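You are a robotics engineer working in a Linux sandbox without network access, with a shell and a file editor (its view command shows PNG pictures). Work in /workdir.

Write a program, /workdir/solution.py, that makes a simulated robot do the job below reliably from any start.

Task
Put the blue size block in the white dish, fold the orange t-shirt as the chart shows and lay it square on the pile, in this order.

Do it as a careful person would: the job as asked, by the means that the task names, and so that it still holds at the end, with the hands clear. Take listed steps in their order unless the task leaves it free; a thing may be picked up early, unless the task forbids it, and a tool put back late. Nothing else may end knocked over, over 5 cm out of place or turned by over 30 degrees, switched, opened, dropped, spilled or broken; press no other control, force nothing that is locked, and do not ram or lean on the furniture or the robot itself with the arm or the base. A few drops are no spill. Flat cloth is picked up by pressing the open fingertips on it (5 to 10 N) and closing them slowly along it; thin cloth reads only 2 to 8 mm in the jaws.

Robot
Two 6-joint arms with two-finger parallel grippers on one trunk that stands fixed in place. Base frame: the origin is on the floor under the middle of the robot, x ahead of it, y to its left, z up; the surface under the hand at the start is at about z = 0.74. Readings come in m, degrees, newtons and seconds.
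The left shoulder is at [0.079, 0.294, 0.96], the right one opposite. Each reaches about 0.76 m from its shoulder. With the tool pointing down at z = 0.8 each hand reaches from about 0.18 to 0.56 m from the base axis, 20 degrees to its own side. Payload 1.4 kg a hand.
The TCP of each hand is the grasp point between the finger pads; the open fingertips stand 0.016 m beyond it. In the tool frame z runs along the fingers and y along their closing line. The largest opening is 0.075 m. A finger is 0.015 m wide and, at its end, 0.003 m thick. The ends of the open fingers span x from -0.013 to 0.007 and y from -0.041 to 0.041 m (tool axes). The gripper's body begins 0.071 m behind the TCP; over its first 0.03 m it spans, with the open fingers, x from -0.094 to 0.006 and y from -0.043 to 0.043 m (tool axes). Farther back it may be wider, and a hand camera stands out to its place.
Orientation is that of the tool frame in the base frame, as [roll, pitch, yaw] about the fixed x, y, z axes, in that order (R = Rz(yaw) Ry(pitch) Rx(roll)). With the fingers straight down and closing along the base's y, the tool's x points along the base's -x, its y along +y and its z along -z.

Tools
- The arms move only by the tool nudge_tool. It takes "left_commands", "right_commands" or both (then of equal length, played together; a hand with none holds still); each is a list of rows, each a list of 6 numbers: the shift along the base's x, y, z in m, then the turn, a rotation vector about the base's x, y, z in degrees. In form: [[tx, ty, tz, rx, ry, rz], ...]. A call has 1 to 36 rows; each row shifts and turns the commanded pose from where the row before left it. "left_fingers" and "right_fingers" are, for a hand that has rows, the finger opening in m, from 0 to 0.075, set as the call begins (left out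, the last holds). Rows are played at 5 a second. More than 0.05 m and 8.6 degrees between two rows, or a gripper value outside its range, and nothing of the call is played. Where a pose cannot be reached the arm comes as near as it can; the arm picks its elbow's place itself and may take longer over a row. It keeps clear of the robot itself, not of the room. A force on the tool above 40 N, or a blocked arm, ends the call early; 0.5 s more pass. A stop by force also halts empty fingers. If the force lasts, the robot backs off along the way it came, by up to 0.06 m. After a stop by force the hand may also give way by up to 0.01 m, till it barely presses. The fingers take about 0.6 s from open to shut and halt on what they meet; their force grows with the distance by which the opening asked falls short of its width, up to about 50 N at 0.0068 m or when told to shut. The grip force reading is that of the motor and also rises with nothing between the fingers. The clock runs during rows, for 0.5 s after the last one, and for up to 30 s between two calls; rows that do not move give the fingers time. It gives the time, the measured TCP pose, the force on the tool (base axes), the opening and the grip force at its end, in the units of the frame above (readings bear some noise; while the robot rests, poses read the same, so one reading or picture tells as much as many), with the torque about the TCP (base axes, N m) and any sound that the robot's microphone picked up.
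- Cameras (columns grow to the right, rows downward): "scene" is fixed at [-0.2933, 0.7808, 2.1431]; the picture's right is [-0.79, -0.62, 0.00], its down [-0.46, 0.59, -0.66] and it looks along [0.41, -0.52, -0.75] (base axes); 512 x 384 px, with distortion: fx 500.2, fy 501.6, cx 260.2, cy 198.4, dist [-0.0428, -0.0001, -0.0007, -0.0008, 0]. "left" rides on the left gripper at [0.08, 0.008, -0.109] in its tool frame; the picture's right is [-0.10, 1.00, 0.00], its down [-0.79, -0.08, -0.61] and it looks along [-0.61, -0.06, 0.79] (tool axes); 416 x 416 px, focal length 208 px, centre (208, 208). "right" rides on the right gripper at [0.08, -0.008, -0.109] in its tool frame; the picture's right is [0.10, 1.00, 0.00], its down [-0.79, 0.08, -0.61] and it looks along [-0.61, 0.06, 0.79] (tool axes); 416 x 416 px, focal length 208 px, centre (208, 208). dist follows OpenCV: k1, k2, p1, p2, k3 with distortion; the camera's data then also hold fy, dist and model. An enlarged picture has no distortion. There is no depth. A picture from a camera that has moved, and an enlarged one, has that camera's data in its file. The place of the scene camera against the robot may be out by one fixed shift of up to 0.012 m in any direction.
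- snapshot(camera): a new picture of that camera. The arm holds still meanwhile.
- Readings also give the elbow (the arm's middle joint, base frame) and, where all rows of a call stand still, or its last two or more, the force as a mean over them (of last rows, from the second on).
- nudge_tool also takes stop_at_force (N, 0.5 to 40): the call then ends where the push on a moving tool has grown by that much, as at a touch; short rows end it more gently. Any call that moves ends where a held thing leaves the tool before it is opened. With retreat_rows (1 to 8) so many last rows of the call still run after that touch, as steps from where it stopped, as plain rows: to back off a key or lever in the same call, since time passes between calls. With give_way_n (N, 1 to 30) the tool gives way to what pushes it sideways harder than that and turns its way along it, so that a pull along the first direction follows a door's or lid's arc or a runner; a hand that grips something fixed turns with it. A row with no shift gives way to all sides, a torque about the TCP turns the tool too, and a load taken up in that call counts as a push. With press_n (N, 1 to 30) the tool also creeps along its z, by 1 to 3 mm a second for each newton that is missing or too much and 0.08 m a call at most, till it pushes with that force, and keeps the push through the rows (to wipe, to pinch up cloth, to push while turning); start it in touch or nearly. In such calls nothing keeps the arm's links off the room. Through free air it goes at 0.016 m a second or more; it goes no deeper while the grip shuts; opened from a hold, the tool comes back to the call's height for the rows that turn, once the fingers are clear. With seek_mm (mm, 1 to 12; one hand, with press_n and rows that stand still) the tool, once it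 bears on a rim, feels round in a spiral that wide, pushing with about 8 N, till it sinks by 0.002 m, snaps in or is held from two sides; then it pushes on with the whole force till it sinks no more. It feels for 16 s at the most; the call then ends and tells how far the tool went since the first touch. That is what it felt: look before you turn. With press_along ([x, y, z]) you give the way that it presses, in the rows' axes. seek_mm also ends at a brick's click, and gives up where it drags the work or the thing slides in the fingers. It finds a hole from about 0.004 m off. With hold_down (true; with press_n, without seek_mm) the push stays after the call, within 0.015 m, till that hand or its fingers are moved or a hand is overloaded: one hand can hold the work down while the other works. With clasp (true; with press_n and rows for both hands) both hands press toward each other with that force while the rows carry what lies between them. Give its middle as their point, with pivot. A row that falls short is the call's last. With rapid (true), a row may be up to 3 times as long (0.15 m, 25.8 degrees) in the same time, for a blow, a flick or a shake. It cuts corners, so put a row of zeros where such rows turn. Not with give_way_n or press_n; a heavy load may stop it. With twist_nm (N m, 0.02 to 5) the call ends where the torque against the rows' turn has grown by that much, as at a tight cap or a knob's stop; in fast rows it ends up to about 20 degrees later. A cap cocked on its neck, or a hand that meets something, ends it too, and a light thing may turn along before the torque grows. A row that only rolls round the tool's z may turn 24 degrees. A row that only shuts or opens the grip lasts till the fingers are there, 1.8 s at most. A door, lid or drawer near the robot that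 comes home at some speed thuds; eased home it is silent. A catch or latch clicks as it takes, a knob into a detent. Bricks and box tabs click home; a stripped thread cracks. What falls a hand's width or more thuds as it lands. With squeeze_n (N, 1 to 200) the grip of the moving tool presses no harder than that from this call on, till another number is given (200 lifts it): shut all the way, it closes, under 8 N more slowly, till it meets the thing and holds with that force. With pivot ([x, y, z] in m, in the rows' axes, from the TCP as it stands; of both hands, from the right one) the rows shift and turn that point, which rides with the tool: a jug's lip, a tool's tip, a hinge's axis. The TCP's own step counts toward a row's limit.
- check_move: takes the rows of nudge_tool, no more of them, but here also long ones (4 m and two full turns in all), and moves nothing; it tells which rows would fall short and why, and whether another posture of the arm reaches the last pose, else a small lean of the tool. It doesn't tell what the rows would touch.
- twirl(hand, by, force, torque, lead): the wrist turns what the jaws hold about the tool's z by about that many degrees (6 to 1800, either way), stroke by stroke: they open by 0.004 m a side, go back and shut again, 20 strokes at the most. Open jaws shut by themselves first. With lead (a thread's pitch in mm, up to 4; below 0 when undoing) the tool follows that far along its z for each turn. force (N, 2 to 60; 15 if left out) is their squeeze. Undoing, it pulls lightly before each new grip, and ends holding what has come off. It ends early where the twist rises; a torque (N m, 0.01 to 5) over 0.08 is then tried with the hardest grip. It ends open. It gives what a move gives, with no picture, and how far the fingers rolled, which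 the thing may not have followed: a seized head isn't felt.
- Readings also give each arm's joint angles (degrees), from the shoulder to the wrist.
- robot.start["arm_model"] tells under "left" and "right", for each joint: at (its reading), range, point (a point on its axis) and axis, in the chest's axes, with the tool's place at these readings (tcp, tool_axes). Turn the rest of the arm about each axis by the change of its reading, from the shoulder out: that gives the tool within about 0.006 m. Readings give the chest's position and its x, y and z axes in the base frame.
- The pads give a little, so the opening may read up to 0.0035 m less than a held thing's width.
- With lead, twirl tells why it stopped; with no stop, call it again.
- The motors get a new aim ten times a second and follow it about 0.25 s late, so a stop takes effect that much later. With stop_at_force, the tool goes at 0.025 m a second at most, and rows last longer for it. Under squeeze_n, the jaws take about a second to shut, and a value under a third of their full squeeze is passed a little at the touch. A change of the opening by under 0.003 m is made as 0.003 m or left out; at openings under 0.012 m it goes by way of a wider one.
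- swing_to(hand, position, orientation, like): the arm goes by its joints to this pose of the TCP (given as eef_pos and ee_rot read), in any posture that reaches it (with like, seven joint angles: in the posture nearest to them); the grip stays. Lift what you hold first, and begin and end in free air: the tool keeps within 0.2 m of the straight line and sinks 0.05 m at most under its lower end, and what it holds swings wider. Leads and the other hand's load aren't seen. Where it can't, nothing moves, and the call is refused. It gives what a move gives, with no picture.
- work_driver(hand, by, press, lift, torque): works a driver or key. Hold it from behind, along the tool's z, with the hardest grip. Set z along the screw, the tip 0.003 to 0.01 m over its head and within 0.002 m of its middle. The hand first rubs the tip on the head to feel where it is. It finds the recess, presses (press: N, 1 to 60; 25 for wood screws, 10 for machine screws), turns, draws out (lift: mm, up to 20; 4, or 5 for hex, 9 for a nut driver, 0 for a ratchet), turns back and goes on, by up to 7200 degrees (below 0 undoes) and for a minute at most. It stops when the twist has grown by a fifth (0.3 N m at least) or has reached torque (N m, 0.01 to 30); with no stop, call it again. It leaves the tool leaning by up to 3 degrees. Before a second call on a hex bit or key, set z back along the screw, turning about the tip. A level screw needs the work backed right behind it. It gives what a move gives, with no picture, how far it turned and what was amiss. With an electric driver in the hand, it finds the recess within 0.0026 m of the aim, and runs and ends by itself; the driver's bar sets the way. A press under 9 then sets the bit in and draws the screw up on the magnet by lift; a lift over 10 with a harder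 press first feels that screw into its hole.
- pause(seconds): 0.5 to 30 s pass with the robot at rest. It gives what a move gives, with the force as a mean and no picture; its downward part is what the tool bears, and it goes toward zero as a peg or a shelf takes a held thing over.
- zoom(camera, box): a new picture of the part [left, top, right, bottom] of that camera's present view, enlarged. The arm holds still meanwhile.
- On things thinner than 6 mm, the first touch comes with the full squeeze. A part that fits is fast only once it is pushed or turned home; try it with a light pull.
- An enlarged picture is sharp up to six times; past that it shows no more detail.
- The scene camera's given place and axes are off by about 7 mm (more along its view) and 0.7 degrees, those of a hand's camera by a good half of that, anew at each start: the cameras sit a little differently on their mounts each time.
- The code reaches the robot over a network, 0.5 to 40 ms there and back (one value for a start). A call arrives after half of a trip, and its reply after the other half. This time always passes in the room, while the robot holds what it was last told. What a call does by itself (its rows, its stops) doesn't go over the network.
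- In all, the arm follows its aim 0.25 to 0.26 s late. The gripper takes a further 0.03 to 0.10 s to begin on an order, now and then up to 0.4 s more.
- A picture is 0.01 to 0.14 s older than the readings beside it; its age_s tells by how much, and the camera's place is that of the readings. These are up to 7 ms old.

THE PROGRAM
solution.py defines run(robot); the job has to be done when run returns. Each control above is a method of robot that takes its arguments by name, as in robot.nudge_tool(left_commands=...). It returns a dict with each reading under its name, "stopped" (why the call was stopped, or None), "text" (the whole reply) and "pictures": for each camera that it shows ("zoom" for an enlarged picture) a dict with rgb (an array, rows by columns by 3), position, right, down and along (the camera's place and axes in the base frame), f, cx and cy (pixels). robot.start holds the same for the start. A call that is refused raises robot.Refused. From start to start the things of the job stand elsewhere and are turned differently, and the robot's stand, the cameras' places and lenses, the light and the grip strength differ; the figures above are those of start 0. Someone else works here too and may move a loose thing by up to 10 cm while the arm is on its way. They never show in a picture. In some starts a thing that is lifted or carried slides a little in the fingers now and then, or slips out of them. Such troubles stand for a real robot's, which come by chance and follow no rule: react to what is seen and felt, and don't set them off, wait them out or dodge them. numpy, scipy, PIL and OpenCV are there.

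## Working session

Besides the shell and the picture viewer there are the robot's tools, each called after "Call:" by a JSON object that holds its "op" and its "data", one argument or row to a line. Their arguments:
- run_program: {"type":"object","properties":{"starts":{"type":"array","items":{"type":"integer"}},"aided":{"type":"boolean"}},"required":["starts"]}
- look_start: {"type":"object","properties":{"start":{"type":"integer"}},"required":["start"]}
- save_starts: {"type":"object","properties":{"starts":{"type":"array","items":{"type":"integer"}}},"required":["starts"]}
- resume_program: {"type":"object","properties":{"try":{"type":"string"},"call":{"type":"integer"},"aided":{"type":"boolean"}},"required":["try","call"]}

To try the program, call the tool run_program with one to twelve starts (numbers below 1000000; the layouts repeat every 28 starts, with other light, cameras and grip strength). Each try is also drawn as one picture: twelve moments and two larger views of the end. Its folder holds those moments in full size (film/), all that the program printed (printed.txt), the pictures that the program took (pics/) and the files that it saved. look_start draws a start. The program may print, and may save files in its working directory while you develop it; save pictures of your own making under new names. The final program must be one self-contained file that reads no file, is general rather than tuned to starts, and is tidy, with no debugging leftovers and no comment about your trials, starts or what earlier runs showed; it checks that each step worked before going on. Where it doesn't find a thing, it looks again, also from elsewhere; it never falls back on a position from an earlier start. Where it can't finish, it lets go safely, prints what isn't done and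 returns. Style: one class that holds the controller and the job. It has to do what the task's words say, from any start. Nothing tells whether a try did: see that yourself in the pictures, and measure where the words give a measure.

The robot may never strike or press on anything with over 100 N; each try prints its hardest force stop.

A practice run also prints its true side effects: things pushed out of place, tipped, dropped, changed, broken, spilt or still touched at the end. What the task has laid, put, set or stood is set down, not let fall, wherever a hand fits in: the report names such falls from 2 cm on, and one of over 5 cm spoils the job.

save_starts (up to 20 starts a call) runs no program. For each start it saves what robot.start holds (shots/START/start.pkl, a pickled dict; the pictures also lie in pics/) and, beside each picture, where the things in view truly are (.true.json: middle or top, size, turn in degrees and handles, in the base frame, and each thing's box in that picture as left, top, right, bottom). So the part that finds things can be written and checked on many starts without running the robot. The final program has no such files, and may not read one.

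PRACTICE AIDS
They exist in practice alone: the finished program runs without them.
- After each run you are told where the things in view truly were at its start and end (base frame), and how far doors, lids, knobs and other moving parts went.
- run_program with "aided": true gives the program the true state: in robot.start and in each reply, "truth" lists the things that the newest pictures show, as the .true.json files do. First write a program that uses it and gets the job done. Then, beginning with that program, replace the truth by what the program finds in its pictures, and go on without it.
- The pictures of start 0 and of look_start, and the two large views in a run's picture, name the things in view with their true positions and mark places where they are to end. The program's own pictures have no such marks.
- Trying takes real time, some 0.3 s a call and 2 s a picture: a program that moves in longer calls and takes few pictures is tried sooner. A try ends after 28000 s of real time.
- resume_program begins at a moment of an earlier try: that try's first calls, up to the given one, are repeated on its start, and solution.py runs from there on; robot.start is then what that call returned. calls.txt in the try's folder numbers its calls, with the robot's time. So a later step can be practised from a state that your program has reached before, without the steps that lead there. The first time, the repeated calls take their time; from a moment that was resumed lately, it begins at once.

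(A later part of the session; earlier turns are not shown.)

```bash
cd /workdir && ls && wc -l src/*.py && cat sub.py && cat mk.sh
```

```text
__pycache__
ba.py
ba2.py
balls.pkl
cam.py
cmodel.py
dev
dev_v1
dry.py
emb.py
fake.py
fitb.py
fitc.py
fitcoll.py
kin.py
lg.sh
lib.py
mk.sh
mont.py
pics
raw.py
runs
shots
solution.py
src
src_v1
src_v2
src_v3
srch.py
srch2.py
srch3.py
start0
sub.py
t1.py
t2.py
t3.py
t4.py
t5.py
t6.py
t7.py
t8.py
t9.py
top.py
v
zoomtop.py
  256 src/a_geom.py
  119 src/b_see.py
  172 src/b_things.py
  254 src/c_ctrl.py
  133 src/d_job.py
  257 src/e_cloth.py
 1191 total
def sub(f,a,b,n=1):
    f='/workdir/'+f;s=open(f).read();assert s.count(a)>=1,(f,a);open(f,'w').write(s.replace(a,b) if n==0 else s.replace(a,b,n))
def cut(f,a,b,new):
    """replace from marker a up to (not including) marker b (None: the end)"""
    f='/workdir/'+f;s=open(f).read();i=s.index(a);j=len(s) if b is None else s.index(b,i+1);open(f,'w').write(s[:i]+new+s[j:])
#!/bin/sh
# mk.sh [experiment]
cd /workdir
if [ -n "$1" ]; then cat src/[a-y]*.py dev/dev.py dev/common.py dev/$1.py > solution.py; else cat src/*.py > solution.py; fi
python3 -m py_compile solution.py
```

```bash
cd /workdir && cat src/a_geom.py src/b_see.py
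```

```text
"""Put the size block in the dish, fold the t-shirt as the chart shows and lay it on the pile."""
import cv2
import numpy as np
from scipy import ndimage
from scipy.optimize import least_squares, minimize
from scipy.spatial.transform import Rotation

HANDS = ("left", "right")
SIDE = {"left": 1, "right": -1}
UP = np.array([0.0, 0.0, 1.0])
TABLE = 0.74                    # height of the table top
TIP = 0.016                     # how far the fingertips stand beyond the TCP
WIDE = 0.075                    # largest opening of the fingers
ROW_SHIFT, ROW_TURN = 0.049, 8.4
ROOM = 0.012                    # kept between an arm and what it must not touch
NEAREST = 0.21                  # the least x at which fingers on the table keep clear of the trunk
APART = 0.024                   # kept between the two arms

# ---------------------------------------------------------------- the arms

UPPER_ARM, FOREARM, ELBOW_BEND = 0.264, 0.2522, np.radians(13.76)
SHOULDER_OUT, WRIST, HAND, HAND_OFFSET = 0.02, 0.074, 0.1664, 0.0438
JOINT_RANGE = np.radians([[-148, 173], [-88, 118], [2, 175], [-88, 88], [2, 178], [-118, 118]])
HOME = np.radians([0, 25, 90, 65, 90, 0])       # the posture in which the TCP reads true
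# The left arm's bulk as balls: the link (in the order of links()), the centre on it and the radius in mm.
BALLS = np.array([(0, 0, 30, -5, 16), (0, 0, -30, -5, 16), (0, -32, 25, -42, 20), (0, -32, -25, -42, 20),
                  (0, -12, 25, -80, 22), (0, -12, -25, -80, 22), (0, -76, 38, -76, 24), (0, -76, -38, -76, 24),
                  (0, -44, 0, -125, 32), (0, 30, 4, -128, 12), (0, 58, 5, -124, 12), (0, 85, 7, -120, 18),
                  (1, 0, 0, 7, 38), (1, -68, -9, 9, 27), (2, -61, 0, 59, 35), (2, 0, -6, 18, 46),
                  (3, -2, -7, -22, 47), (3, 4, 0, -67, 30), (3, -14, -3, -118, 28), (3, -12, 0, -170, 30),
                  (3, -26, -46, -208, 34), (4, -3, -10, -4, 53), (4, 2, -5, -48, 46), (4, 0, 0, -121, 40),
                  (4, 0, 0, -180, 41)], float)
RADII = BALLS[:, 4] / 1000
FORE, WRISTS = slice(0, 17), slice(4, 17)       # the balls up to the forearm, with and without the fingers
# Boxes, each as its centre, yaw and half sizes.
TRUNK = [((0.0, 0.0, 0.0), 0, (0.169, 0.435, 0.881)), ((0.0, 0.0, 0.0), 0, (0.08, 0.4, 0.95))]
TABLE_TOP = ((0.5, 0.0, 0.0), 0, (1.0, 1.5, TABLE))
# How readily a tool gives way: in yaw, in the level of its fingertips, in its lean, and in place.
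FREELY = np.r_[np.radians([25, 25, 25]), 0.001, 0.001, 0.001]
LEVEL = np.r_[np.radians([15, 4, 25]), 0.001, 0.001, 0.001]
DOWN = np.diag([-1.0, 1.0, -1.0])
CAMERA = np.array([0.08, 0.0, -0.125])         # a hand camera's place from the fingertips, in the tool's axes
# The open gripper as the left hand's camera sees it; the right one is its mirror image.
GRIPPER_OUTLINE = np.array([(46, 288), (98, 230), (145, 176), (165, 178), (172, 270), (260, 266),
                            (254, 170), (274, 166), (312, 206), (367, 240), (400, 295), (352, 350),
                            (352, 385), (300, 416), (140, 416), (92, 350)])


def unit(v):
    v = np.asarray(v, float)
    return v / (np.linalg.norm(v, axis=-1, keepdims=True) + 1e-12)


def heading(degrees):
    """The level unit vector at this angle from the base's x."""
    return np.array([np.cos(np.radians(degrees)), np.sin(np.radians(degrees))])


def bearing(v):
    return float(np.degrees(np.arctan2(v[1], v[0])))


def wrap(degrees, period=360.0):
    return (degrees + period / 2) % period - period / 2


def at(xy, height):
    """The point this high over the table."""
    return np.array([xy[0], xy[1], TABLE + height])


def turn(vector):
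    return Rotation.from_rotvec(vector).as_matrix()


def leaning(toward, degrees):
    """The turn that swings downward fingers out toward a bearing."""
    x, y = heading(toward)
    return turn(np.multiply.outer(np.radians(degrees), [y, -x, 0.0]))


def pointing(yaw, lean=0.0, toward=None):
    """Fingers down, closing across the bearing yaw, then leaned (toward yaw, unless told)."""
    return leaning(yaw if toward is None else toward, lean) @ turn(np.radians(yaw) * UP) @ DOWN


def shoulder(hand):
    return np.array([0.06, 0.3 * SIDE[hand], 0.96])


def outward(hand, place):
    """The bearing from an arm's shoulder to a place."""
    return bearing(np.asarray(place)[:2] - shoulder(hand)[:2])


def links(hand, q):
    """The origins and axes of tool, outer wrist, inner wrist, forearm and upper arm, for one posture or a stack."""
    side = SIDE[hand]
    q = np.moveaxis(np.asarray(q)[..., None], -2, 0)
    out = np.cos(q[0]) * [1, 0, 0] - side * np.sin(q[0]) * [0, 1, 0]
    across = np.cos(q[0]) * [0, 1, 0] + side * np.sin(q[0]) * [1, 0, 0]

    def link(angle):
        return out * np.sin(angle) + UP * np.cos(angle)

    forearm, pitch = q[1] + q[2] - ELBOW_BEND, q[1] + q[2] + q[3]
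    swing, roll = side * (q[4] - np.pi / 2), -side * q[5]
    z = link(pitch) * np.cos(swing) + across * np.sin(swing)
    x0, y0 = link(pitch + np.pi / 2), across * np.cos(swing) - link(pitch) * np.sin(swing)
    x, y = x0 * np.cos(roll) + y0 * np.sin(roll), y0 * np.cos(roll) - x0 * np.sin(roll)
    elbow = shoulder(hand) + SHOULDER_OUT * out + UPPER_ARM * link(q[1])
    inner = elbow + FOREARM * link(forearm)
    outer = inner + WRIST * link(pitch)
    axes = [(x, y, z), (x0, y0, z)] + [(link(angle + np.pi / 2), across, link(angle)) for angle in (pitch, forearm, q[1])]
    return (np.stack([outer + HAND * z + HAND_OFFSET * x, outer, inner, inner, elbow], axis=-2),
            np.stack([np.stack(three, axis=-1) for three in axes], axis=-3))


def forward_kinematics(hand, q):
    origins, axes = links(hand, q)
    return origins[0], axes[0]


def ball_centres(hand, q):
    origins, axes = links(hand, q)
    link = BALLS[:, 0].astype(int)
    offsets = BALLS[:, 1:4] * [1, SIDE[hand], 1] / 1000
    return origins[..., link, :] + np.einsum("...kij,kj->...ki", axes[..., link, :, :], offsets)


def box_distance(points, centre, yaw, half):
    c, s = heading(yaw)
    beyond = np.abs((points - centre) @ [[c, -s, 0], [s, c, 0], [0, 0, 1]]) - half
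    return np.linalg.norm(np.maximum(beyond, 0), axis=-1) + np.minimum(beyond.max(-1), 0)


def inverse_kinematics(hand, place, axes):
    """Joint angles for a stack of tool poses, and how far the wrist is from the bounds of its reach."""
    side, x, z = SIDE[hand], axes[..., 0], axes[..., 2]
    wrist = place - HAND * z - HAND_OFFSET * x - shoulder(hand)
    azimuth = np.arctan2(wrist[..., 1], wrist[..., 0])
    c, s = np.cos(azimuth), np.sin(azimuth)
    pitch = np.arctan2(z[..., 0] * c + z[..., 1] * s, z[..., 2]) % (2 * np.pi)
    radius = np.hypot(wrist[..., 0], wrist[..., 1])
    out, up = radius - SHOULDER_OUT - WRIST * np.sin(pitch), wrist[..., 2] - WRIST * np.cos(pitch)
    span = np.hypot(out, up)
    elbow = np.arccos(np.clip((span ** 2 - UPPER_ARM ** 2 - FOREARM ** 2) / (2 * UPPER_ARM * FOREARM), -1, 1))
    lift = np.arctan2(out, up) - np.arctan2(FOREARM * np.sin(elbow), UPPER_ARM + FOREARM * np.cos(elbow))
    x0 = np.stack([np.cos(pitch) * c, np.cos(pitch) * s, -np.sin(pitch)], axis=-1)
    roll = np.arctan2(-(x0 * axes[..., 1]).sum(-1), (x0 * x).sum(-1))
    swing = np.arcsin(np.clip(z[..., 1] * c - z[..., 0] * s, -1, 1))
    q = np.stack([-side * azimuth, lift, elbow + ELBOW_BEND, pitch - lift - elbow - ELBOW_BEND,
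                  np.pi / 2 + side * swing, -side * roll], axis=-1)
    return q, np.stack([UPPER_ARM + FOREARM - span, span - 0.09, radius - 0.06], axis=-1)


# ---------------------------------------------------------------- the cameras

def camera_axes(picture):
    return np.array([picture["right"], picture["down"], picture["along"]], float)


def project(picture, points):
    """Where points of the base frame show in a hand camera's picture."""
    seen = (np.asarray(points, float) - picture["position"]) @ camera_axes(picture).T
    depth = np.maximum(seen[..., 2:], 1e-3)
    return picture["f"] * seen[..., :2] / depth + [picture["cx"] - 0.5, picture["cy"] - 0.5]


def sight_lines(picture, pixels):
    """The directions, in the camera's own axes, in which it sees these pixels."""
    flat = (np.asarray(pixels, float) - [picture["cx"] - 0.5, picture["cy"] - 0.5]) / picture["f"]
    return unit(np.concatenate([flat, np.ones_like(flat[..., :1])], axis=-1))


def unproject(picture, pixels, height):
    """The places (x, y), this high over the table, that show at these pixels."""
    rays = sight_lines(picture, pixels) @ camera_axes(picture)
    origin = np.asarray(picture["position"], float)
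    return (origin + rays * (TABLE + height - origin[2]) / np.minimum(rays[..., 2:], -1e-3))[..., :2]


def free_view(picture):
    """The part of a hand camera's picture that is hidden neither by its gripper nor by the other arm."""
    mask = np.ones((416, 416), np.uint8)
    cv2.fillPoly(mask, [GRIPPER_OUTLINE.astype(np.int32)], 0)
    mask = mask[:, ::SIDE[picture["hand"]]].copy()
    for centre, radius in zip(picture.get("other_arm", []), RADII + 0.008):
        depth = (centre - picture["position"]) @ picture["along"]
        if depth > 1.5 * radius:
            spread = picture["f"] * radius * np.linalg.norm(centre - picture["position"]) / depth ** 2
            cv2.circle(mask, project(picture, centre).astype(int).tolist(), int(spread), 0, -1)
    return mask


class Grid:
    """A plan of part of the table: rows run toward the robot, columns toward its right."""

    def __init__(self, x, y, step):
        self.corner, self.step = np.array([x[1], y[1]]), step
        self.shape = (round((x[1] - x[0]) / step), round((y[1] - y[0]) / step))
        self.places = self.corner - step * np.moveaxis(np.indices(self.shape), 0, -1)

    def place(self, pixels):
        return self.corner - self.step * np.asarray(pixels, float)[..., ::-1]

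    def pixel(self, places):
        return ((self.corner - np.asarray(places, float)[..., :2]) / self.step)[..., ::-1]

    def warp(self, picture, image, height):
        """An image in the picture's own pixels, as it lies on a level plane this high over the table."""
        points = np.concatenate([self.places, np.full(self.shape + (1,), TABLE + height)], axis=-1)
        return cv2.remap(image, project(picture, points).astype(np.float32), None, cv2.INTER_LINEAR)

    def fill(self, outline):
        mask = np.zeros(self.shape, np.uint8)
        cv2.fillPoly(mask, [np.round(self.pixel(outline) * 16).astype(np.int32)], 1, shift=4)
        return mask > 0

    def read(self, image, places):
        pixels = self.pixel(places)
        return ndimage.map_coordinates(image, [pixels[..., 1], pixels[..., 0]], order=1, mode="nearest")

    def outline(self, mask):
        contours = cv2.findContours(mask.astype(np.uint8), cv2.RETR_EXTERNAL, cv2.CHAIN_APPROX_NONE)[0]
        return self.place(max(contours, key=cv2.contourArea)[:, 0])


def landmarks(picture):
    """Distinct spots of a picture, described as seen from above: pixels, rough places, descriptors."""
    grid = Grid((0.1, 1.05), (-0.5, 0.8), 0.0016)
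    grey = np.log(grid.warp(picture, picture["rgb"], 0.01).astype(np.float32).mean(2) + 12)
    grey = np.clip((grey - cv2.blur(grey, (61, 61))) * 130 + 128, 0, 255).astype(np.uint8)
    free = cv2.erode(grid.warp(picture, free_view(picture), 0.01), np.ones((13, 13), np.uint8))
    sift = cv2.SIFT_create(1200, contrastThreshold=0.02)
    spots = list({spot.pt: spot for spot in sift.detect(grey, free)}.values())
    if len(spots) < 3:
        return np.zeros((0, 2)), np.zeros((0, 2)), np.zeros((0, 128))
    for spot in spots:
        spot.angle = 0
    spots, looks = sift.compute(grey, spots)
    places = grid.place([spot.pt for spot in spots])
    pixels = project(picture, np.c_[places, np.full(len(places), TABLE + 0.01)])
    return pixels, places, np.sqrt(looks / (looks.sum(1, keepdims=True) + 1e-9))


def pair_landmarks(first, second):
    """The indices of the landmarks that two pictures have in common."""
    if min(len(first[0]), len(second[0])) < 3:
        return np.zeros(0, int), np.zeros(0, int)
    alike = first[2] @ second[2].T
    alike[np.linalg.norm(first[1][:, None] - second[1][None], axis=2) > 0.2] = 0
    best = alike.argmax(1)
    runner_up, winner = np.sqrt(2 - 2 * np.minimum(np.sort(alike, 1)[:, -2:], 1)).T
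    sure = (winner < 0.75 * runner_up) & (winner < 0.45) & (alike.argmax(0)[best] == np.arange(len(best)))
    return np.nonzero(sure)[0], best[sure]


# ---------------------------------------------------------------- what the pictures show

def colours(picture):
    """The red, green and blue of a picture, without its camera's colour cast."""
    rgb = cv2.GaussianBlur(picture["rgb"].astype(np.float32), (0, 0), 0.6) + 4
    grey = (free_view(picture) > 0) & (rgb.min(2) > 0.6 * rgb.max(2)) & (rgb.max(2) > 70)
    if grey.sum() > 2000:
        rgb = rgb / np.median(rgb[grey] / rgb[grey].mean(1, keepdims=True), axis=0)
    return np.moveaxis(rgb, 2, 0)


def excess(first, second, full):
    return np.clip((first - second) / (first + second) / full, 0, 1).astype(np.float32)


def orangeness(picture):
    red, green, blue = colours(picture)
    return excess(red, np.maximum(green, blue), 0.24)


def blueness(picture):
    red, green, blue = colours(picture)
    return excess(blue, np.maximum(red, green) + 8, 0.24)


def brightness(picture):
    return np.log(cv2.GaussianBlur(picture["rgb"].astype(np.float32).mean(2), (0, 0), 0.7) + 12)


def layers(pictures, grid, height, measure):
    """A measure of each picture, laid out on the grid at this height over the table; masked where it is hidden."""
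    free = [255 * cv2.erode(free_view(picture), np.ones((7, 7), np.uint8), borderValue=0) for picture in pictures]
    return np.ma.array([grid.warp(picture, measure(picture), height) for picture in pictures],
                       mask=[grid.warp(picture, view, height) < 250 for picture, view in zip(pictures, free)])


def sharpness(pictures, grid, height):
    """How large each cell of the grid shows in each picture."""
    cameras = np.array([picture["position"] for picture in pictures])[:, None, None]
    above = cameras[..., 2] - TABLE - height
    return above / np.hypot(np.linalg.norm(grid.places - cameras[..., :2], axis=-1), above) ** 3


def plan_view(pictures, grid, height, measure=orangeness):
    """A measure laid out on the grid, each cell from the pictures that see it best; 0 where none does."""
    return np.ma.average(layers(pictures, grid, height, measure), 0, sharpness(pictures, grid, height) ** 4).filled(0)


def rectangle(centre, yaw, length, width):
    along, across = heading(yaw) * length / 2, heading(yaw + 90) * width / 2
    return np.asarray(centre)[:2] + np.array([along + across, along - across, -along - across, -along + across])


def largest_patch(mask):
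    labels, count = ndimage.label(mask)
    return labels == np.bincount(labels.ravel())[1:].argmax() + 1 if count else mask


class Frame:
    """Places on a garment: u across it, v from its lower end toward the collar, which lies at the bearing yaw."""

    def __init__(self, origin, yaw, height=0.0):
        self.origin, self.yaw, self.height = np.array(origin, float), float(yaw), height
        self.axes = np.array([heading(yaw - 90), heading(yaw)])

    def place(self, uv):
        return self.origin + np.asarray(uv, float) @ self.axes

    def uv(self, places):
        return (np.asarray(places, float)[..., :2] - self.origin) @ self.axes.T


# Half of the spread shirt: hem, armpit, cuff, shoulder, neck and collar.
HALF_PATTERN = np.array([(0.168, 0.0), (0.171, 0.28), (0.2, 0.257), (0.255, 0.34), (0.152, 0.437),
                         (0.066, 0.471), (0.056, 0.484), (0.03, 0.475)])
PATTERN = np.r_[HALF_PATTERN, HALF_PATTERN[::-1] * [-1, 1]]
LENGTH = HALF_PATTERN[:, 1].max()


def signed_distance(grid, mask):
    """For each cell, how far it lies outside the mask."""
    return grid.step * (ndimage.distance_transform_edt(~mask) - ndimage.distance_transform_edt(mask))


def fit_pattern(outline, guess):
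    """The frame of the spread shirt that has this outline; turned-over edges count little."""
    grid = Grid((-0.4, 0.4), (-0.15, 0.65), 0.002)
    outside = signed_distance(grid, grid.fill(PATTERN))

    def cost(x):
        miss = grid.read(outside, Frame(x[:2] / 100, x[2]).uv(outline)) / 0.005
        return np.where(miss > 0, np.hypot(miss, 1) - 1, 0.4 * np.log1p(miss ** 2)).mean()

    start = np.r_[guess.origin * 100, guess.yaw]
    x = minimize(cost, start, method="Nelder-Mead", options={"initial_simplex": start + 3 * np.eye(4, 3)}).x
    return Frame(x[:2] / 100, x[2])


def extent(values, others, levels):
    """The least and the greatest of the values, among the places whose other coordinate is at each of these levels."""
    near = np.abs(others - np.asarray(levels, float)[:, None]) < 0.003
    values = np.ma.array(np.broadcast_to(values, near.shape), mask=~near)
    return values.min(1).filled(0), values.max(1).filled(0)


def fit_band(places, yaw):
    """The frame, width and length of a folded garment that covers these places, its collar near the bearing yaw."""
    frame = Frame(places.mean(0), yaw)
    for _ in range(3):
        u, v = frame.uv(places).T
        levels = np.linspace(v.min() + 0.03, v.max() - 0.05, 16)
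        left, right = extent(u, v, levels)
        slope, middle = np.polyfit(levels, (left + right) / 2, 1)
        frame = Frame(frame.place([middle, 0]), frame.yaw - np.degrees(np.arctan(slope)))
    u, v = frame.uv(places).T
    end = np.median(extent(v, u, np.linspace(-0.06, 0.06, 9))[0])
    return Frame(frame.place([0, end]), frame.yaw), np.median(right - left), v.max() - end
```

```bash
cd /workdir && cat src/b_things.py src/c_ctrl.py
```

```text
def mean_over(image, grid, outline):
    """For each cell, the image's mean over an outline that is given from that cell."""
    reach = grid.step * np.ceil(np.abs(outline).max() / grid.step + 1)
    kernel = Grid((-reach - grid.step, reach), (-reach - grid.step, reach), grid.step).fill(outline).astype(np.float32)
    return cv2.filter2D(image.astype(np.float32), -1, kernel / kernel.sum(), borderType=cv2.BORDER_CONSTANT)


def best_frame(grid, score, yaws):
    """The frame in which a score, given for all cells at each yaw, is highest; and that score."""
    for _ in range(2):
        scores = np.array([score(yaw) for yaw in yaws])
        k, row, column = np.unravel_index(scores.argmax(), scores.shape)
        frame = Frame(grid.places[row, column], yaws[k])
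        yaws = frame.yaw + np.arange(-4, 4.1)
    return frame, scores.max()


def around(place, reach, step=0.002):
    return Grid((place[0] - reach, place[0] + reach), (place[1] - reach, place[1] + reach), step)


WORK_PLACE = Grid((0.12, 0.85), (-0.5, 0.7), 0.002)
BLOCK = np.array([0.034, 0.06, 0.02])           # the size of each thing: ahead, across and up
DISH = np.array([0.082, 0.117, 0.02])
PILE = np.array([0.232, 0.196, 0.041])
CUFF = 0.095


def find_table_edge(pictures):
    """The x from which on the table is free, or None."""
    grid = Grid((0.05, 0.4), (-0.25, 0.4), 0.002)
    shades = layers(pictures, grid, 0, brightness)
    steps = np.ma.median(np.ma.median(np.abs(shades[:, 2:] - shades[:, :-2]), 0), 1).filled(0)
    return grid.places[1 + np.argmax(steps > 0.5 * steps.max()), 0, 0] if steps.max() > 0.06 else None


def find_pile(pictures, grid=WORK_PLACE):
    """The middle of the pile and the bearing of its collars, or None."""
    coloured = layers(pictures, grid, 0.032, lambda picture: cv2.morphologyEx(
        orangeness(picture) + blueness(picture), cv2.MORPH_CLOSE, np.ones((5, 5))))
    solid = ndimage.binary_fill_holes(ndimage.binary_closing(coloured.min(0).filled(0) > 0.5, iterations=3))

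    def score(yaw):
        inner, outer = (mean_over(solid, grid, rectangle((0, 0), yaw, *PILE[:2] + more)) for more in (-0.02, 0.02))
        return inner - 0.35 * outer

    pile, _ = best_frame(grid, score, np.arange(-48, 49, 6))
    if solid[grid.fill(rectangle(pile.origin, pile.yaw, *PILE[:2]))].mean() < 0.8:
        return None
    solid &= grid.fill(rectangle(pile.origin, pile.yaw, *PILE[:2] + 0.024))
    frame, _, length = fit_band(grid.places[solid], pile.yaw)
    return Frame(frame.place([0, PILE[0] / 2]), frame.yaw)


def lies_on(pile, place):
    return (np.abs(pile.uv(place)) < PILE[1::-1] / 2).all()


def bright_lines(pictures, grid, height, measure):
    """For each cell, from -1 to 1, how much a thin line there is brighter than what lies beside it."""
    shades = layers(pictures, grid, height, measure).filled(np.nan)
    lines = ndimage.gaussian_filter(shades, (0, 0.8, 0.8)) - ndimage.gaussian_filter(shades, (0, 2, 2), truncate=2.5)
    return np.ma.average(np.ma.masked_invalid(np.tanh(lines / 0.04)), 0, sharpness(pictures, grid, height) ** 2).filled(0)


def find_dish(pictures):
    """The frame of the dish, or None. Its rim shows as a bright line on all sides, its near foot as a dark one."""
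    def uncoloured(picture):
        coloured = ndimage.binary_dilation(blueness(picture) + orangeness(picture) > 0.6, iterations=3)
        return np.where(coloured, np.nan, brightness(picture))

    grid = Grid((0.32, 0.85), (-0.5, 0.25), 0.002)
    rim, foot = (bright_lines(pictures, grid, height, uncoloured) for height in (DISH[2], 0))

    def score(yaw):
        def side(k, beyond=0.0):
            return rectangle(heading(yaw + 90 * k) * (DISH[k % 2] / 2 + beyond), yaw + 90 * k, 0.002, DISH[1 - k % 2] - 0.008)

        sides = [mean_over(rim, grid, side(k)) for k in range(4)]
        floor = mean_over(np.abs(rim), grid, rectangle((0, 0), yaw, *DISH[:2] - 0.03))
        return np.min(sides, 0) + np.mean(sides, 0) * (1 - 1.5 * mean_over(foot, grid, side(2, 0.002))) - floor

    dish, sureness = best_frame(grid, score, np.arange(-90, 90, 6))
    return dish if sureness > 0.45 else None


def blue_patch(picture):
    """The pixels of the block's outline in a picture, or None where it isn't seen whole."""
    free = cv2.erode(free_view(picture), np.ones((5, 5), np.uint8), borderValue=0)
    patch = largest_patch(cv2.morphologyEx((blueness(picture) > 0.5) * free, cv2.MORPH_CLOSE, np.ones((3, 3))) > 0)
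    if patch.sum() < 60 or (ndimage.binary_dilation(patch, iterations=2) > free).any():
        return None
    return cv2.convexHull(np.argwhere(patch)[:, ::-1].astype(np.int32))[:, 0]


def find_block(pictures, pile):
    """The frame of the block, on the pile or on the table, or None."""
    sights = [(picture, patch) for picture in pictures for patch in [blue_patch(picture)] if patch is not None]
    if not sights:
        return None
    ways = heading(np.arange(0, 360, 22.5))

    def misses(x, support):
        corners = [at(xy, support + up) for xy in rectangle(x, x[2], *BLOCK[:2]) for up in (0, BLOCK[2])]
        return np.concatenate([(project(picture, corners) @ ways).max(0) - (patch @ ways).max(0) - 0.5
                               for picture, patch in sights])

    for support in (PILE[2], 0.002):
        middle = np.median([unproject(picture, patch.mean(0), support + 0.01) for picture, patch in sights], axis=0)
        fit = min((least_squares(misses, [*middle, yaw], args=[support], loss="cauchy", f_scale=2, x_scale=[1, 1, 2000])
                   for yaw in (-60, 0, 60)), key=lambda fit: fit.cost)
        if lies_on(pile, fit.x[:2]):
            break
    return Frame(fit.x[:2], wrap(fit.x[2], 180), support) if np.median(np.abs(fit.fun)) < 4 else None


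def find_cloth(pictures, pile, height=0.004):
    """The cells of the work place that the shirt covers."""
    box = np.array([at(xy, up) for xy in rectangle(pile.origin, pile.yaw, *PILE[:2] + 0.03) for up in (0, PILE[2])])

    def beside_pile(picture):
        orange = orangeness(picture)
        if ((box - picture["position"]) @ picture["along"]).min() > 0.02:
            cv2.fillConvexPoly(orange, cv2.convexHull(project(picture, box).astype(np.int32)), 0)
        return orange

    cloth = (plan_view(pictures, WORK_PLACE, height, beside_pile) > 0.5) & ~WORK_PLACE.fill(box[::2])
    cloth[:, WORK_PLACE.places[0, :, 1] < pile.origin[1] - 0.1] = False
    cloth = ndimage.binary_opening(cloth, cv2.getStructuringElement(cv2.MORPH_ELLIPSE, (7, 7)))
    return ndimage.binary_fill_holes(largest_patch(cloth))


def find_cuff(cloth):
    """The frame of a sleeve that sticks out of the heap, from the middle of its cuff inward, or None."""
    if not cloth.any():
        return None
    grid = around(WORK_PLACE.places[cloth].mean(0), 0.25)
    cloth = WORK_PLACE.read(cloth.astype(np.float32), grid.places)

    def score(yaw):
        def share(u, v, width, length):
            return mean_over(cloth, grid, rectangle(Frame((0, 0), yaw).place([u, v]), yaw, length, width))

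        beside = share(-CUFF / 2 - 0.012, 0.02, 0.016, 0.04) + share(CUFF / 2 + 0.012, 0.02, 0.016, 0.04)
        return share(0, 0.02, CUFF - 0.006, 0.04) - share(0, -0.008, CUFF, 0.016) - beside / 2

    cuff, sureness = best_frame(grid, score, np.arange(-180, 180, 8))
    return cuff if sureness > 0.75 else None


def find_tip(cloth, toward):
    """The frame of the cloth's farthest corner toward a bearing, from its tip inward."""
    places = WORK_PLACE.places[cloth]
    tip = places[(places @ heading(toward)).argmax()]
    return Frame(tip, bearing(places[np.linalg.norm(places - tip, axis=1) < 0.04].mean(0) - tip))


def find_flap_corner(pictures, guess):
    """The frame of the hem corner that lies on top of the shirt near the guess: u along the hem, v along the side seam."""
    grid = around(guess.origin, 0.15, 0.0015)
    dark = -bright_lines(pictures, grid, 0.012, brightness)
    unlikely = (np.linalg.norm(grid.places - guess.origin, axis=-1) / 0.07) ** 2

    def score(yaw):
        def line(u, v, width, length):
            return mean_over(dark, grid, rectangle(Frame((0, 0), yaw).place([u, v]), yaw, length, width))

        return line(0.003, 0.045, 0.003, 0.08) + line(0.04, 0.015, 0.07, 0.002) + line(0.04, 0, 0.07, 0.001) / 2 - unlikely

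    return best_frame(grid, score, guess.yaw + np.arange(-8, 9, 4))[0]


SHORT = "out of reach"
PARKED = {"left": (at((0.32, 0.4), 0.27), pointing(0)), "right": (at((0.25, -0.28), 0.245), pointing(30))}


class Trouble(Exception):
    """A step did not work."""


class ShirtFolder:
    """The controller of both arms, and the job."""

    def __init__(self, robot):
        self.robot = robot
        self.reading = robot.start
        # For each arm: the offsets of its six joints, and the shift and turn of its camera's mount.
        self.errors = {hand: np.zeros(12) for hand in HANDS}
        self.shifts = {hand: np.zeros(3) for hand in HANDS}
        self.opening = {hand: WIDE for hand in HANDS}
        self.obstacles = {"table": TABLE_TOP}
        self.apart = APART
        self.hem_y = 0.0                # where the hem is to lie: the shirt is folded to the left of that
        self.take_up_readings()

    # ------------------------------------------------------------ read poses and true poses

    def read_pose(self, hand):
        angles = self.reading[hand + "_ee_rot"]
        return (np.array(self.reading[hand + "_eef_pos"], float),
                Rotation.from_euler("xyz", angles, degrees=True).as_matrix())

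    def joints(self, hand):
        return np.radians(self.reading[hand + "_joint angles"])[[0, 1, 3, 4, 5, 6]]

    def gap(self, hand):
        return self.reading[hand + "_finger_gap"]

    @staticmethod
    def home_shift(hand, errors):
        return forward_kinematics(hand, HOME)[0] - forward_kinematics(hand, HOME + errors[:6])[0]

    def true_pose(self, hand):
        """Where the middle between the fingertips truly is, and the tool's axes."""
        place, axes = forward_kinematics(hand, self.joints(hand) + self.errors[hand][:6])
        return place + self.shifts[hand] + TIP * axes[:, 2], axes

    def take_up_readings(self):
        self.commanded = {hand: self.read_pose(hand) for hand in HANDS}
        self.aim = {hand: self.true_pose(hand) for hand in HANDS}
        self.give = np.zeros(12)

    def corrected(self, picture, errors=None):
        """The picture, with its camera where the arm's errors truly put it."""
        hand, q, given = picture["hand"], picture["joints"], picture["given"]
        errors = self.errors[hand] if errors is None else errors
        read_place, read_axes = forward_kinematics(hand, q)
        place, axes = forward_kinematics(hand, q + errors[:6])
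        mount = read_axes.T @ (np.asarray(given["position"]) - read_place) + errors[6:9]
        right, down, along = (axes @ turn(errors[9:]) @ read_axes.T @ camera_axes(given).T).T
        return dict(picture, position=place + self.home_shift(hand, errors) + axes @ mount,
                    right=right, down=down, along=along)

    # ------------------------------------------------------------ moving

    def postures(self, aims, ways):
        """For a stack of ways for the tools to give way: their axes, the joint readings and the room that is lacking."""
        tools, joints, balls, room = {}, {}, [], []
        for hand, way in zip(HANDS, np.moveaxis(ways, 1, 0)):
            place, axes = aims[hand]
            yaw, tilt, lean = (turn(way[:, [k]] * axis) for k, axis in enumerate(np.eye(3)[[2, 0, 1]]))
            tools[hand] = axes = yaw @ axes @ tilt @ lean
            q, reach = inverse_kinematics(hand, place + way[:, 3:] - TIP * axes[..., 2] - self.shifts[hand], axes)
            joints[hand] = q - self.errors[hand][:6]
            truly, as_read = ball_centres(hand, np.stack([q, joints[hand]]))
            truly = truly + self.shifts[hand]
            balls.append(np.stack([truly, as_read], axis=1))
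            room += [reach, 0.17 * (joints[hand] - JOINT_RANGE[:, 0]), 0.17 * (JOINT_RANGE[:, 1] - joints[hand])]
            room += [box_distance(as_read[:, FORE], *box) - RADII[FORE] for box in TRUNK]
            room += [box_distance(truly[:, WRISTS], *box) - RADII[WRISTS] for box in self.obstacles.values()]
        left, right = balls
        squares = (left ** 2).sum(-1)[..., None] + (right ** 2).sum(-1)[:, :, None] - 2 * left @ right.swapaxes(2, 3)
        room.append((np.sqrt(squares) - RADII - RADII[:, None]).min(axis=(1, 2)) + ROOM - self.apart)
        return tools, joints, np.maximum(ROOM - np.concatenate(room, axis=1), 0)

    def give_way(self, aims, ease, start):
        """How the tools best turn aside to reach their places and keep clear; with their axes and joint readings."""
        known = {}

        def costs(give):
            if give.tobytes() not in known:
                probes = give + 1e-4 * np.eye(13, 12, -1)
                known[give.tobytes()] = np.c_[probes, self.postures(aims, probes.reshape(-1, 2, 6) * ease)[2] / 0.003]
            return known[give.tobytes()]

        give = np.zeros(12)
        tools, joints, lacking = self.postures(aims, give.reshape(1, 2, 6))
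        if lacking.any():
            give = least_squares(lambda x: costs(x)[0], start, lambda x: (costs(x)[1:] - costs(x)[0]).T / 1e-4,
                                 method="lm", x_scale=np.ones(12), ftol=3e-3, max_nfev=25).x
            tools, joints, _ = self.postures(aims, give.reshape(1, 2, 6) * ease)
        return give, {hand: tools[hand][0] for hand in HANDS}, {hand: joints[hand][0] for hand in HANDS}

    def level_tools(self, **poses):
        """The axes nearest to those of the poses that the hands can take there with their fingertips as level."""
        tools = self.give_way({**self.aim, **poses}, LEVEL, np.zeros(12))[1]
        return {hand: tools[hand] for hand in poses}

    def commands_for(self, aims):
        self.give, _, joints = self.give_way(aims, FREELY, self.give)
        return {hand: forward_kinematics(hand, joints[hand]) for hand in HANDS}

    @staticmethod
    def between(start, end, share):
        swing = Rotation.from_matrix(end[1] @ start[1].T).as_rotvec()
        return start[0] + share * (end[0] - start[0]), turn(share * swing) @ start[1]

    @staticmethod
    def step(start, end):
        return np.r_[end[0] - start[0], Rotation.from_matrix(end[1] @ start[1].T).as_rotvec(degrees=True)]

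    def plan(self, legs):
        """The commanded poses, row by row, for legs of the form ({hand: (place, axes)}, speed); and where each leg ends."""
        poses, ends = [dict(self.commanded)], []

        def rows_needed(starts, goals, shift):
            steps = np.array([self.step(starts[hand], goals[hand]) for hand in HANDS]).reshape(2, 2, 3)
            return max(1, int(np.ceil((np.linalg.norm(steps, axis=2) / [shift, ROW_TURN]).max() - 1e-6)))

        def part_way(starts, goals, share):
            return {hand: self.between(starts[hand], goals[hand], share) for hand in HANDS}

        for goals, speed in legs:
            starts = dict(self.aim)
            self.aim.update({hand: (np.array(place, float), axes) for hand, (place, axes) in goals.items()})
            count = rows_needed(starts, self.aim, min(speed / 5, ROW_SHIFT))
            for k in range(1, count + 1):
                last, pose = poses[-1], self.commands_for(part_way(starts, self.aim, k / count))
                parts = rows_needed(last, pose, ROW_SHIFT)
                poses += [part_way(last, pose, j / parts) for j in range(1, parts + 1)]
            ends.append(len(poses) - 1)
        return poses, ends

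    def play(self, poses, fingers):
        """Take the tools through these poses. Returns why that was stopped, or None."""
        self.opening.update(fingers)
        for first in range(0, len(poses) - 1, 36):
            part = poses[first:first + 37]
            call = {hand + "_commands": [np.round(self.step(a[hand], b[hand]), 6).tolist()
                                         for a, b in zip(part, part[1:])] for hand in HANDS}
            if first == 0:
                call.update({hand + "_fingers": float(width) for hand, width in fingers.items()})
            self.reading = self.robot.nudge_tool(**call)
            self.commanded = dict(part[-1])
            if self.reading["stopped"] or SHORT in self.reading["text"]:
                self.take_up_readings()
                return self.reading["stopped"] or SHORT
        return None

    def move(self, *legs, fingers=None, wait=0, rest=0):
        """Play legs, with still rows before (wait) and after (rest); the fingers move as the call begins.

        Where a row falls short, or a force is read in free air, the rest is planned anew with the arms farther apart.
        Returns why it ended early, or None."""
        legs = legs or [({}, 0.1)]
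        for more in (0.0, 0.012, 0.024):
            self.apart = APART + more
            poses, ends = self.plan(legs)
            stopped = self.play(poses[:1] * wait + poses + poses[-1:] * rest, fingers or {})
            aloft = min(place[2] for place, _ in self.aim.values()) > TABLE + 0.15
            if not (stopped == SHORT or stopped and aloft and "force" in stopped):
                break
            row = np.argmin([sum(np.linalg.norm(pose[hand][0] - self.commanded[hand][0]) for hand in HANDS) for pose in poses])
            legs, fingers, wait = legs[np.searchsorted(ends, row):], None, 0
        self.apart = APART
        return stopped

    # ------------------------------------------------------------ looking

    def snap(self, hand):
        """A picture from a hand's camera, once its arm has come to rest."""
        if np.abs(inverse_kinematics(hand, *self.commanded[hand])[0] - self.joints(hand)).max() > np.radians(1):
            self.move(rest=2)
        given = self.robot.snapshot(camera=hand)["pictures"][hand]
        other = HANDS[hand == "left"]
        other_arm = ball_centres(other, self.joints(other) + self.errors[other][:6]) + self.shifts[other]
        return self.corrected(dict(given, hand=hand, joints=self.joints(hand), given=given, other_arm=other_arm))

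    def look(self, **poses):
        """Take the hands to these poses, and a picture with each; empty fingers open out of the view."""
        self.move((poses, 0.25), fingers={hand: WIDE for hand in poses if 0 < self.opening[hand] < WIDE}, rest=1)
        return [self.snap(hand) for hand in poses]

    def look_at(self, hand, place, yaw, lean, distance):
        """A picture with this place in the middle of what the fingers leave free."""
        axes = pointing(yaw, lean)
        return self.look(**{hand: (place - axes @ (CAMERA + distance * unit([-0.17, 0, 1])), axes)})[0]

    def park(self, *hands):
        self.move(({hand: PARKED[hand] for hand in hands}, 0.25))

    def survey(self, shift=0.0):
        """Pictures of the whole work place, from postures that differ in every joint."""
        stations = [  # x, y, height and yaw of the left hand, then of the right
            ((0.25, 0.20, 0.28, 0), (0.25, -0.20, 0.28, 0)),
            ((0.27, 0.35, 0.36, 0), (0.25, -0.28, 0.36, 15)),
            ((0.42, 0.28, 0.27, -25), (0.42, -0.25, 0.26, 10)),
            ((0.38, 0.38, 0.26, -75), (0.40, -0.15, 0.22, -30)),
            ((0.30, 0.12, 0.28, -60), (0.33, -0.30, 0.24, 60)),
            ((0.36, 0.10, 0.24, 15), (0.25, -0.22, 0.20, 25)),
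            ((0.48, 0.30, 0.20, 0), (0.33, -0.08, 0.26, 75)),
            ((0.30, 0.45, 0.28, -10), (0.28, -0.02, 0.30, 35))]
        pictures = []
        for station in stations:
            pictures += self.look(**{hand: (at((x + shift, y), height - TIP), pointing(yaw))
                                     for hand, (x, y, height, yaw) in zip(HANDS, station)})
        return pictures

    def calibrate(self, pictures):
        """Find the arms' errors that make the lines of sight to the same spots meet."""
        marks = [landmarks(picture) for picture in pictures]
        index, lines = [[], []], [[], []]
        for i in range(len(pictures)):
            for j in range(i):
                for k, (n, chosen) in enumerate(zip((i, j), pair_landmarks(marks[i], marks[j]))):
                    index[k] += [n] * len(chosen)
                    lines[k] += list(sight_lines(pictures[n], marks[n][0][chosen]))
        if len(index[0]) < 60:
            return False
        index, lines = np.array(index), np.array(lines)
        spread = np.tile(np.r_[np.radians([0.6, 0.6, 0.6, 3, 2.5, 2.5]), [0.003] * 3, np.radians([0.3] * 3)], 2)

        def misses(x):
            errors = dict(zip(HANDS, (x * spread).reshape(2, 12)))
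            cameras = [self.corrected(picture, errors[picture["hand"]]) for picture in pictures]
            origin = np.array([camera["position"] for camera in cameras])
            a, b = np.einsum("kni,knij->knj", lines, np.array([camera_axes(c) for c in cameras])[index])
            base = origin[index[1]] - origin[index[0]]
            scale = np.sqrt((np.cross(a, base) ** 2).sum(1) + (np.cross(b, base) ** 2).sum(1))
            return pictures[0]["f"] * (np.cross(a, b) * base).sum(1) / scale

        x = np.zeros(24)
        for tolerance in (8, 3, 1):
            def residuals(x):
                miss = misses(x) / tolerance
                return np.r_[0.5 * np.sign(miss) * np.sqrt(np.log1p(miss ** 2)), x]
            x = least_squares(residuals, x, max_nfev=10).x
        if np.median(np.abs(misses(x))) > 1.5:
            return False
        self.errors = dict(zip(HANDS, (x * spread).reshape(2, 12)))
        self.shifts = {hand: self.home_shift(hand, self.errors[hand]) for hand in HANDS}
        self.aim = {hand: self.true_pose(hand) for hand in HANDS}
        return True
```

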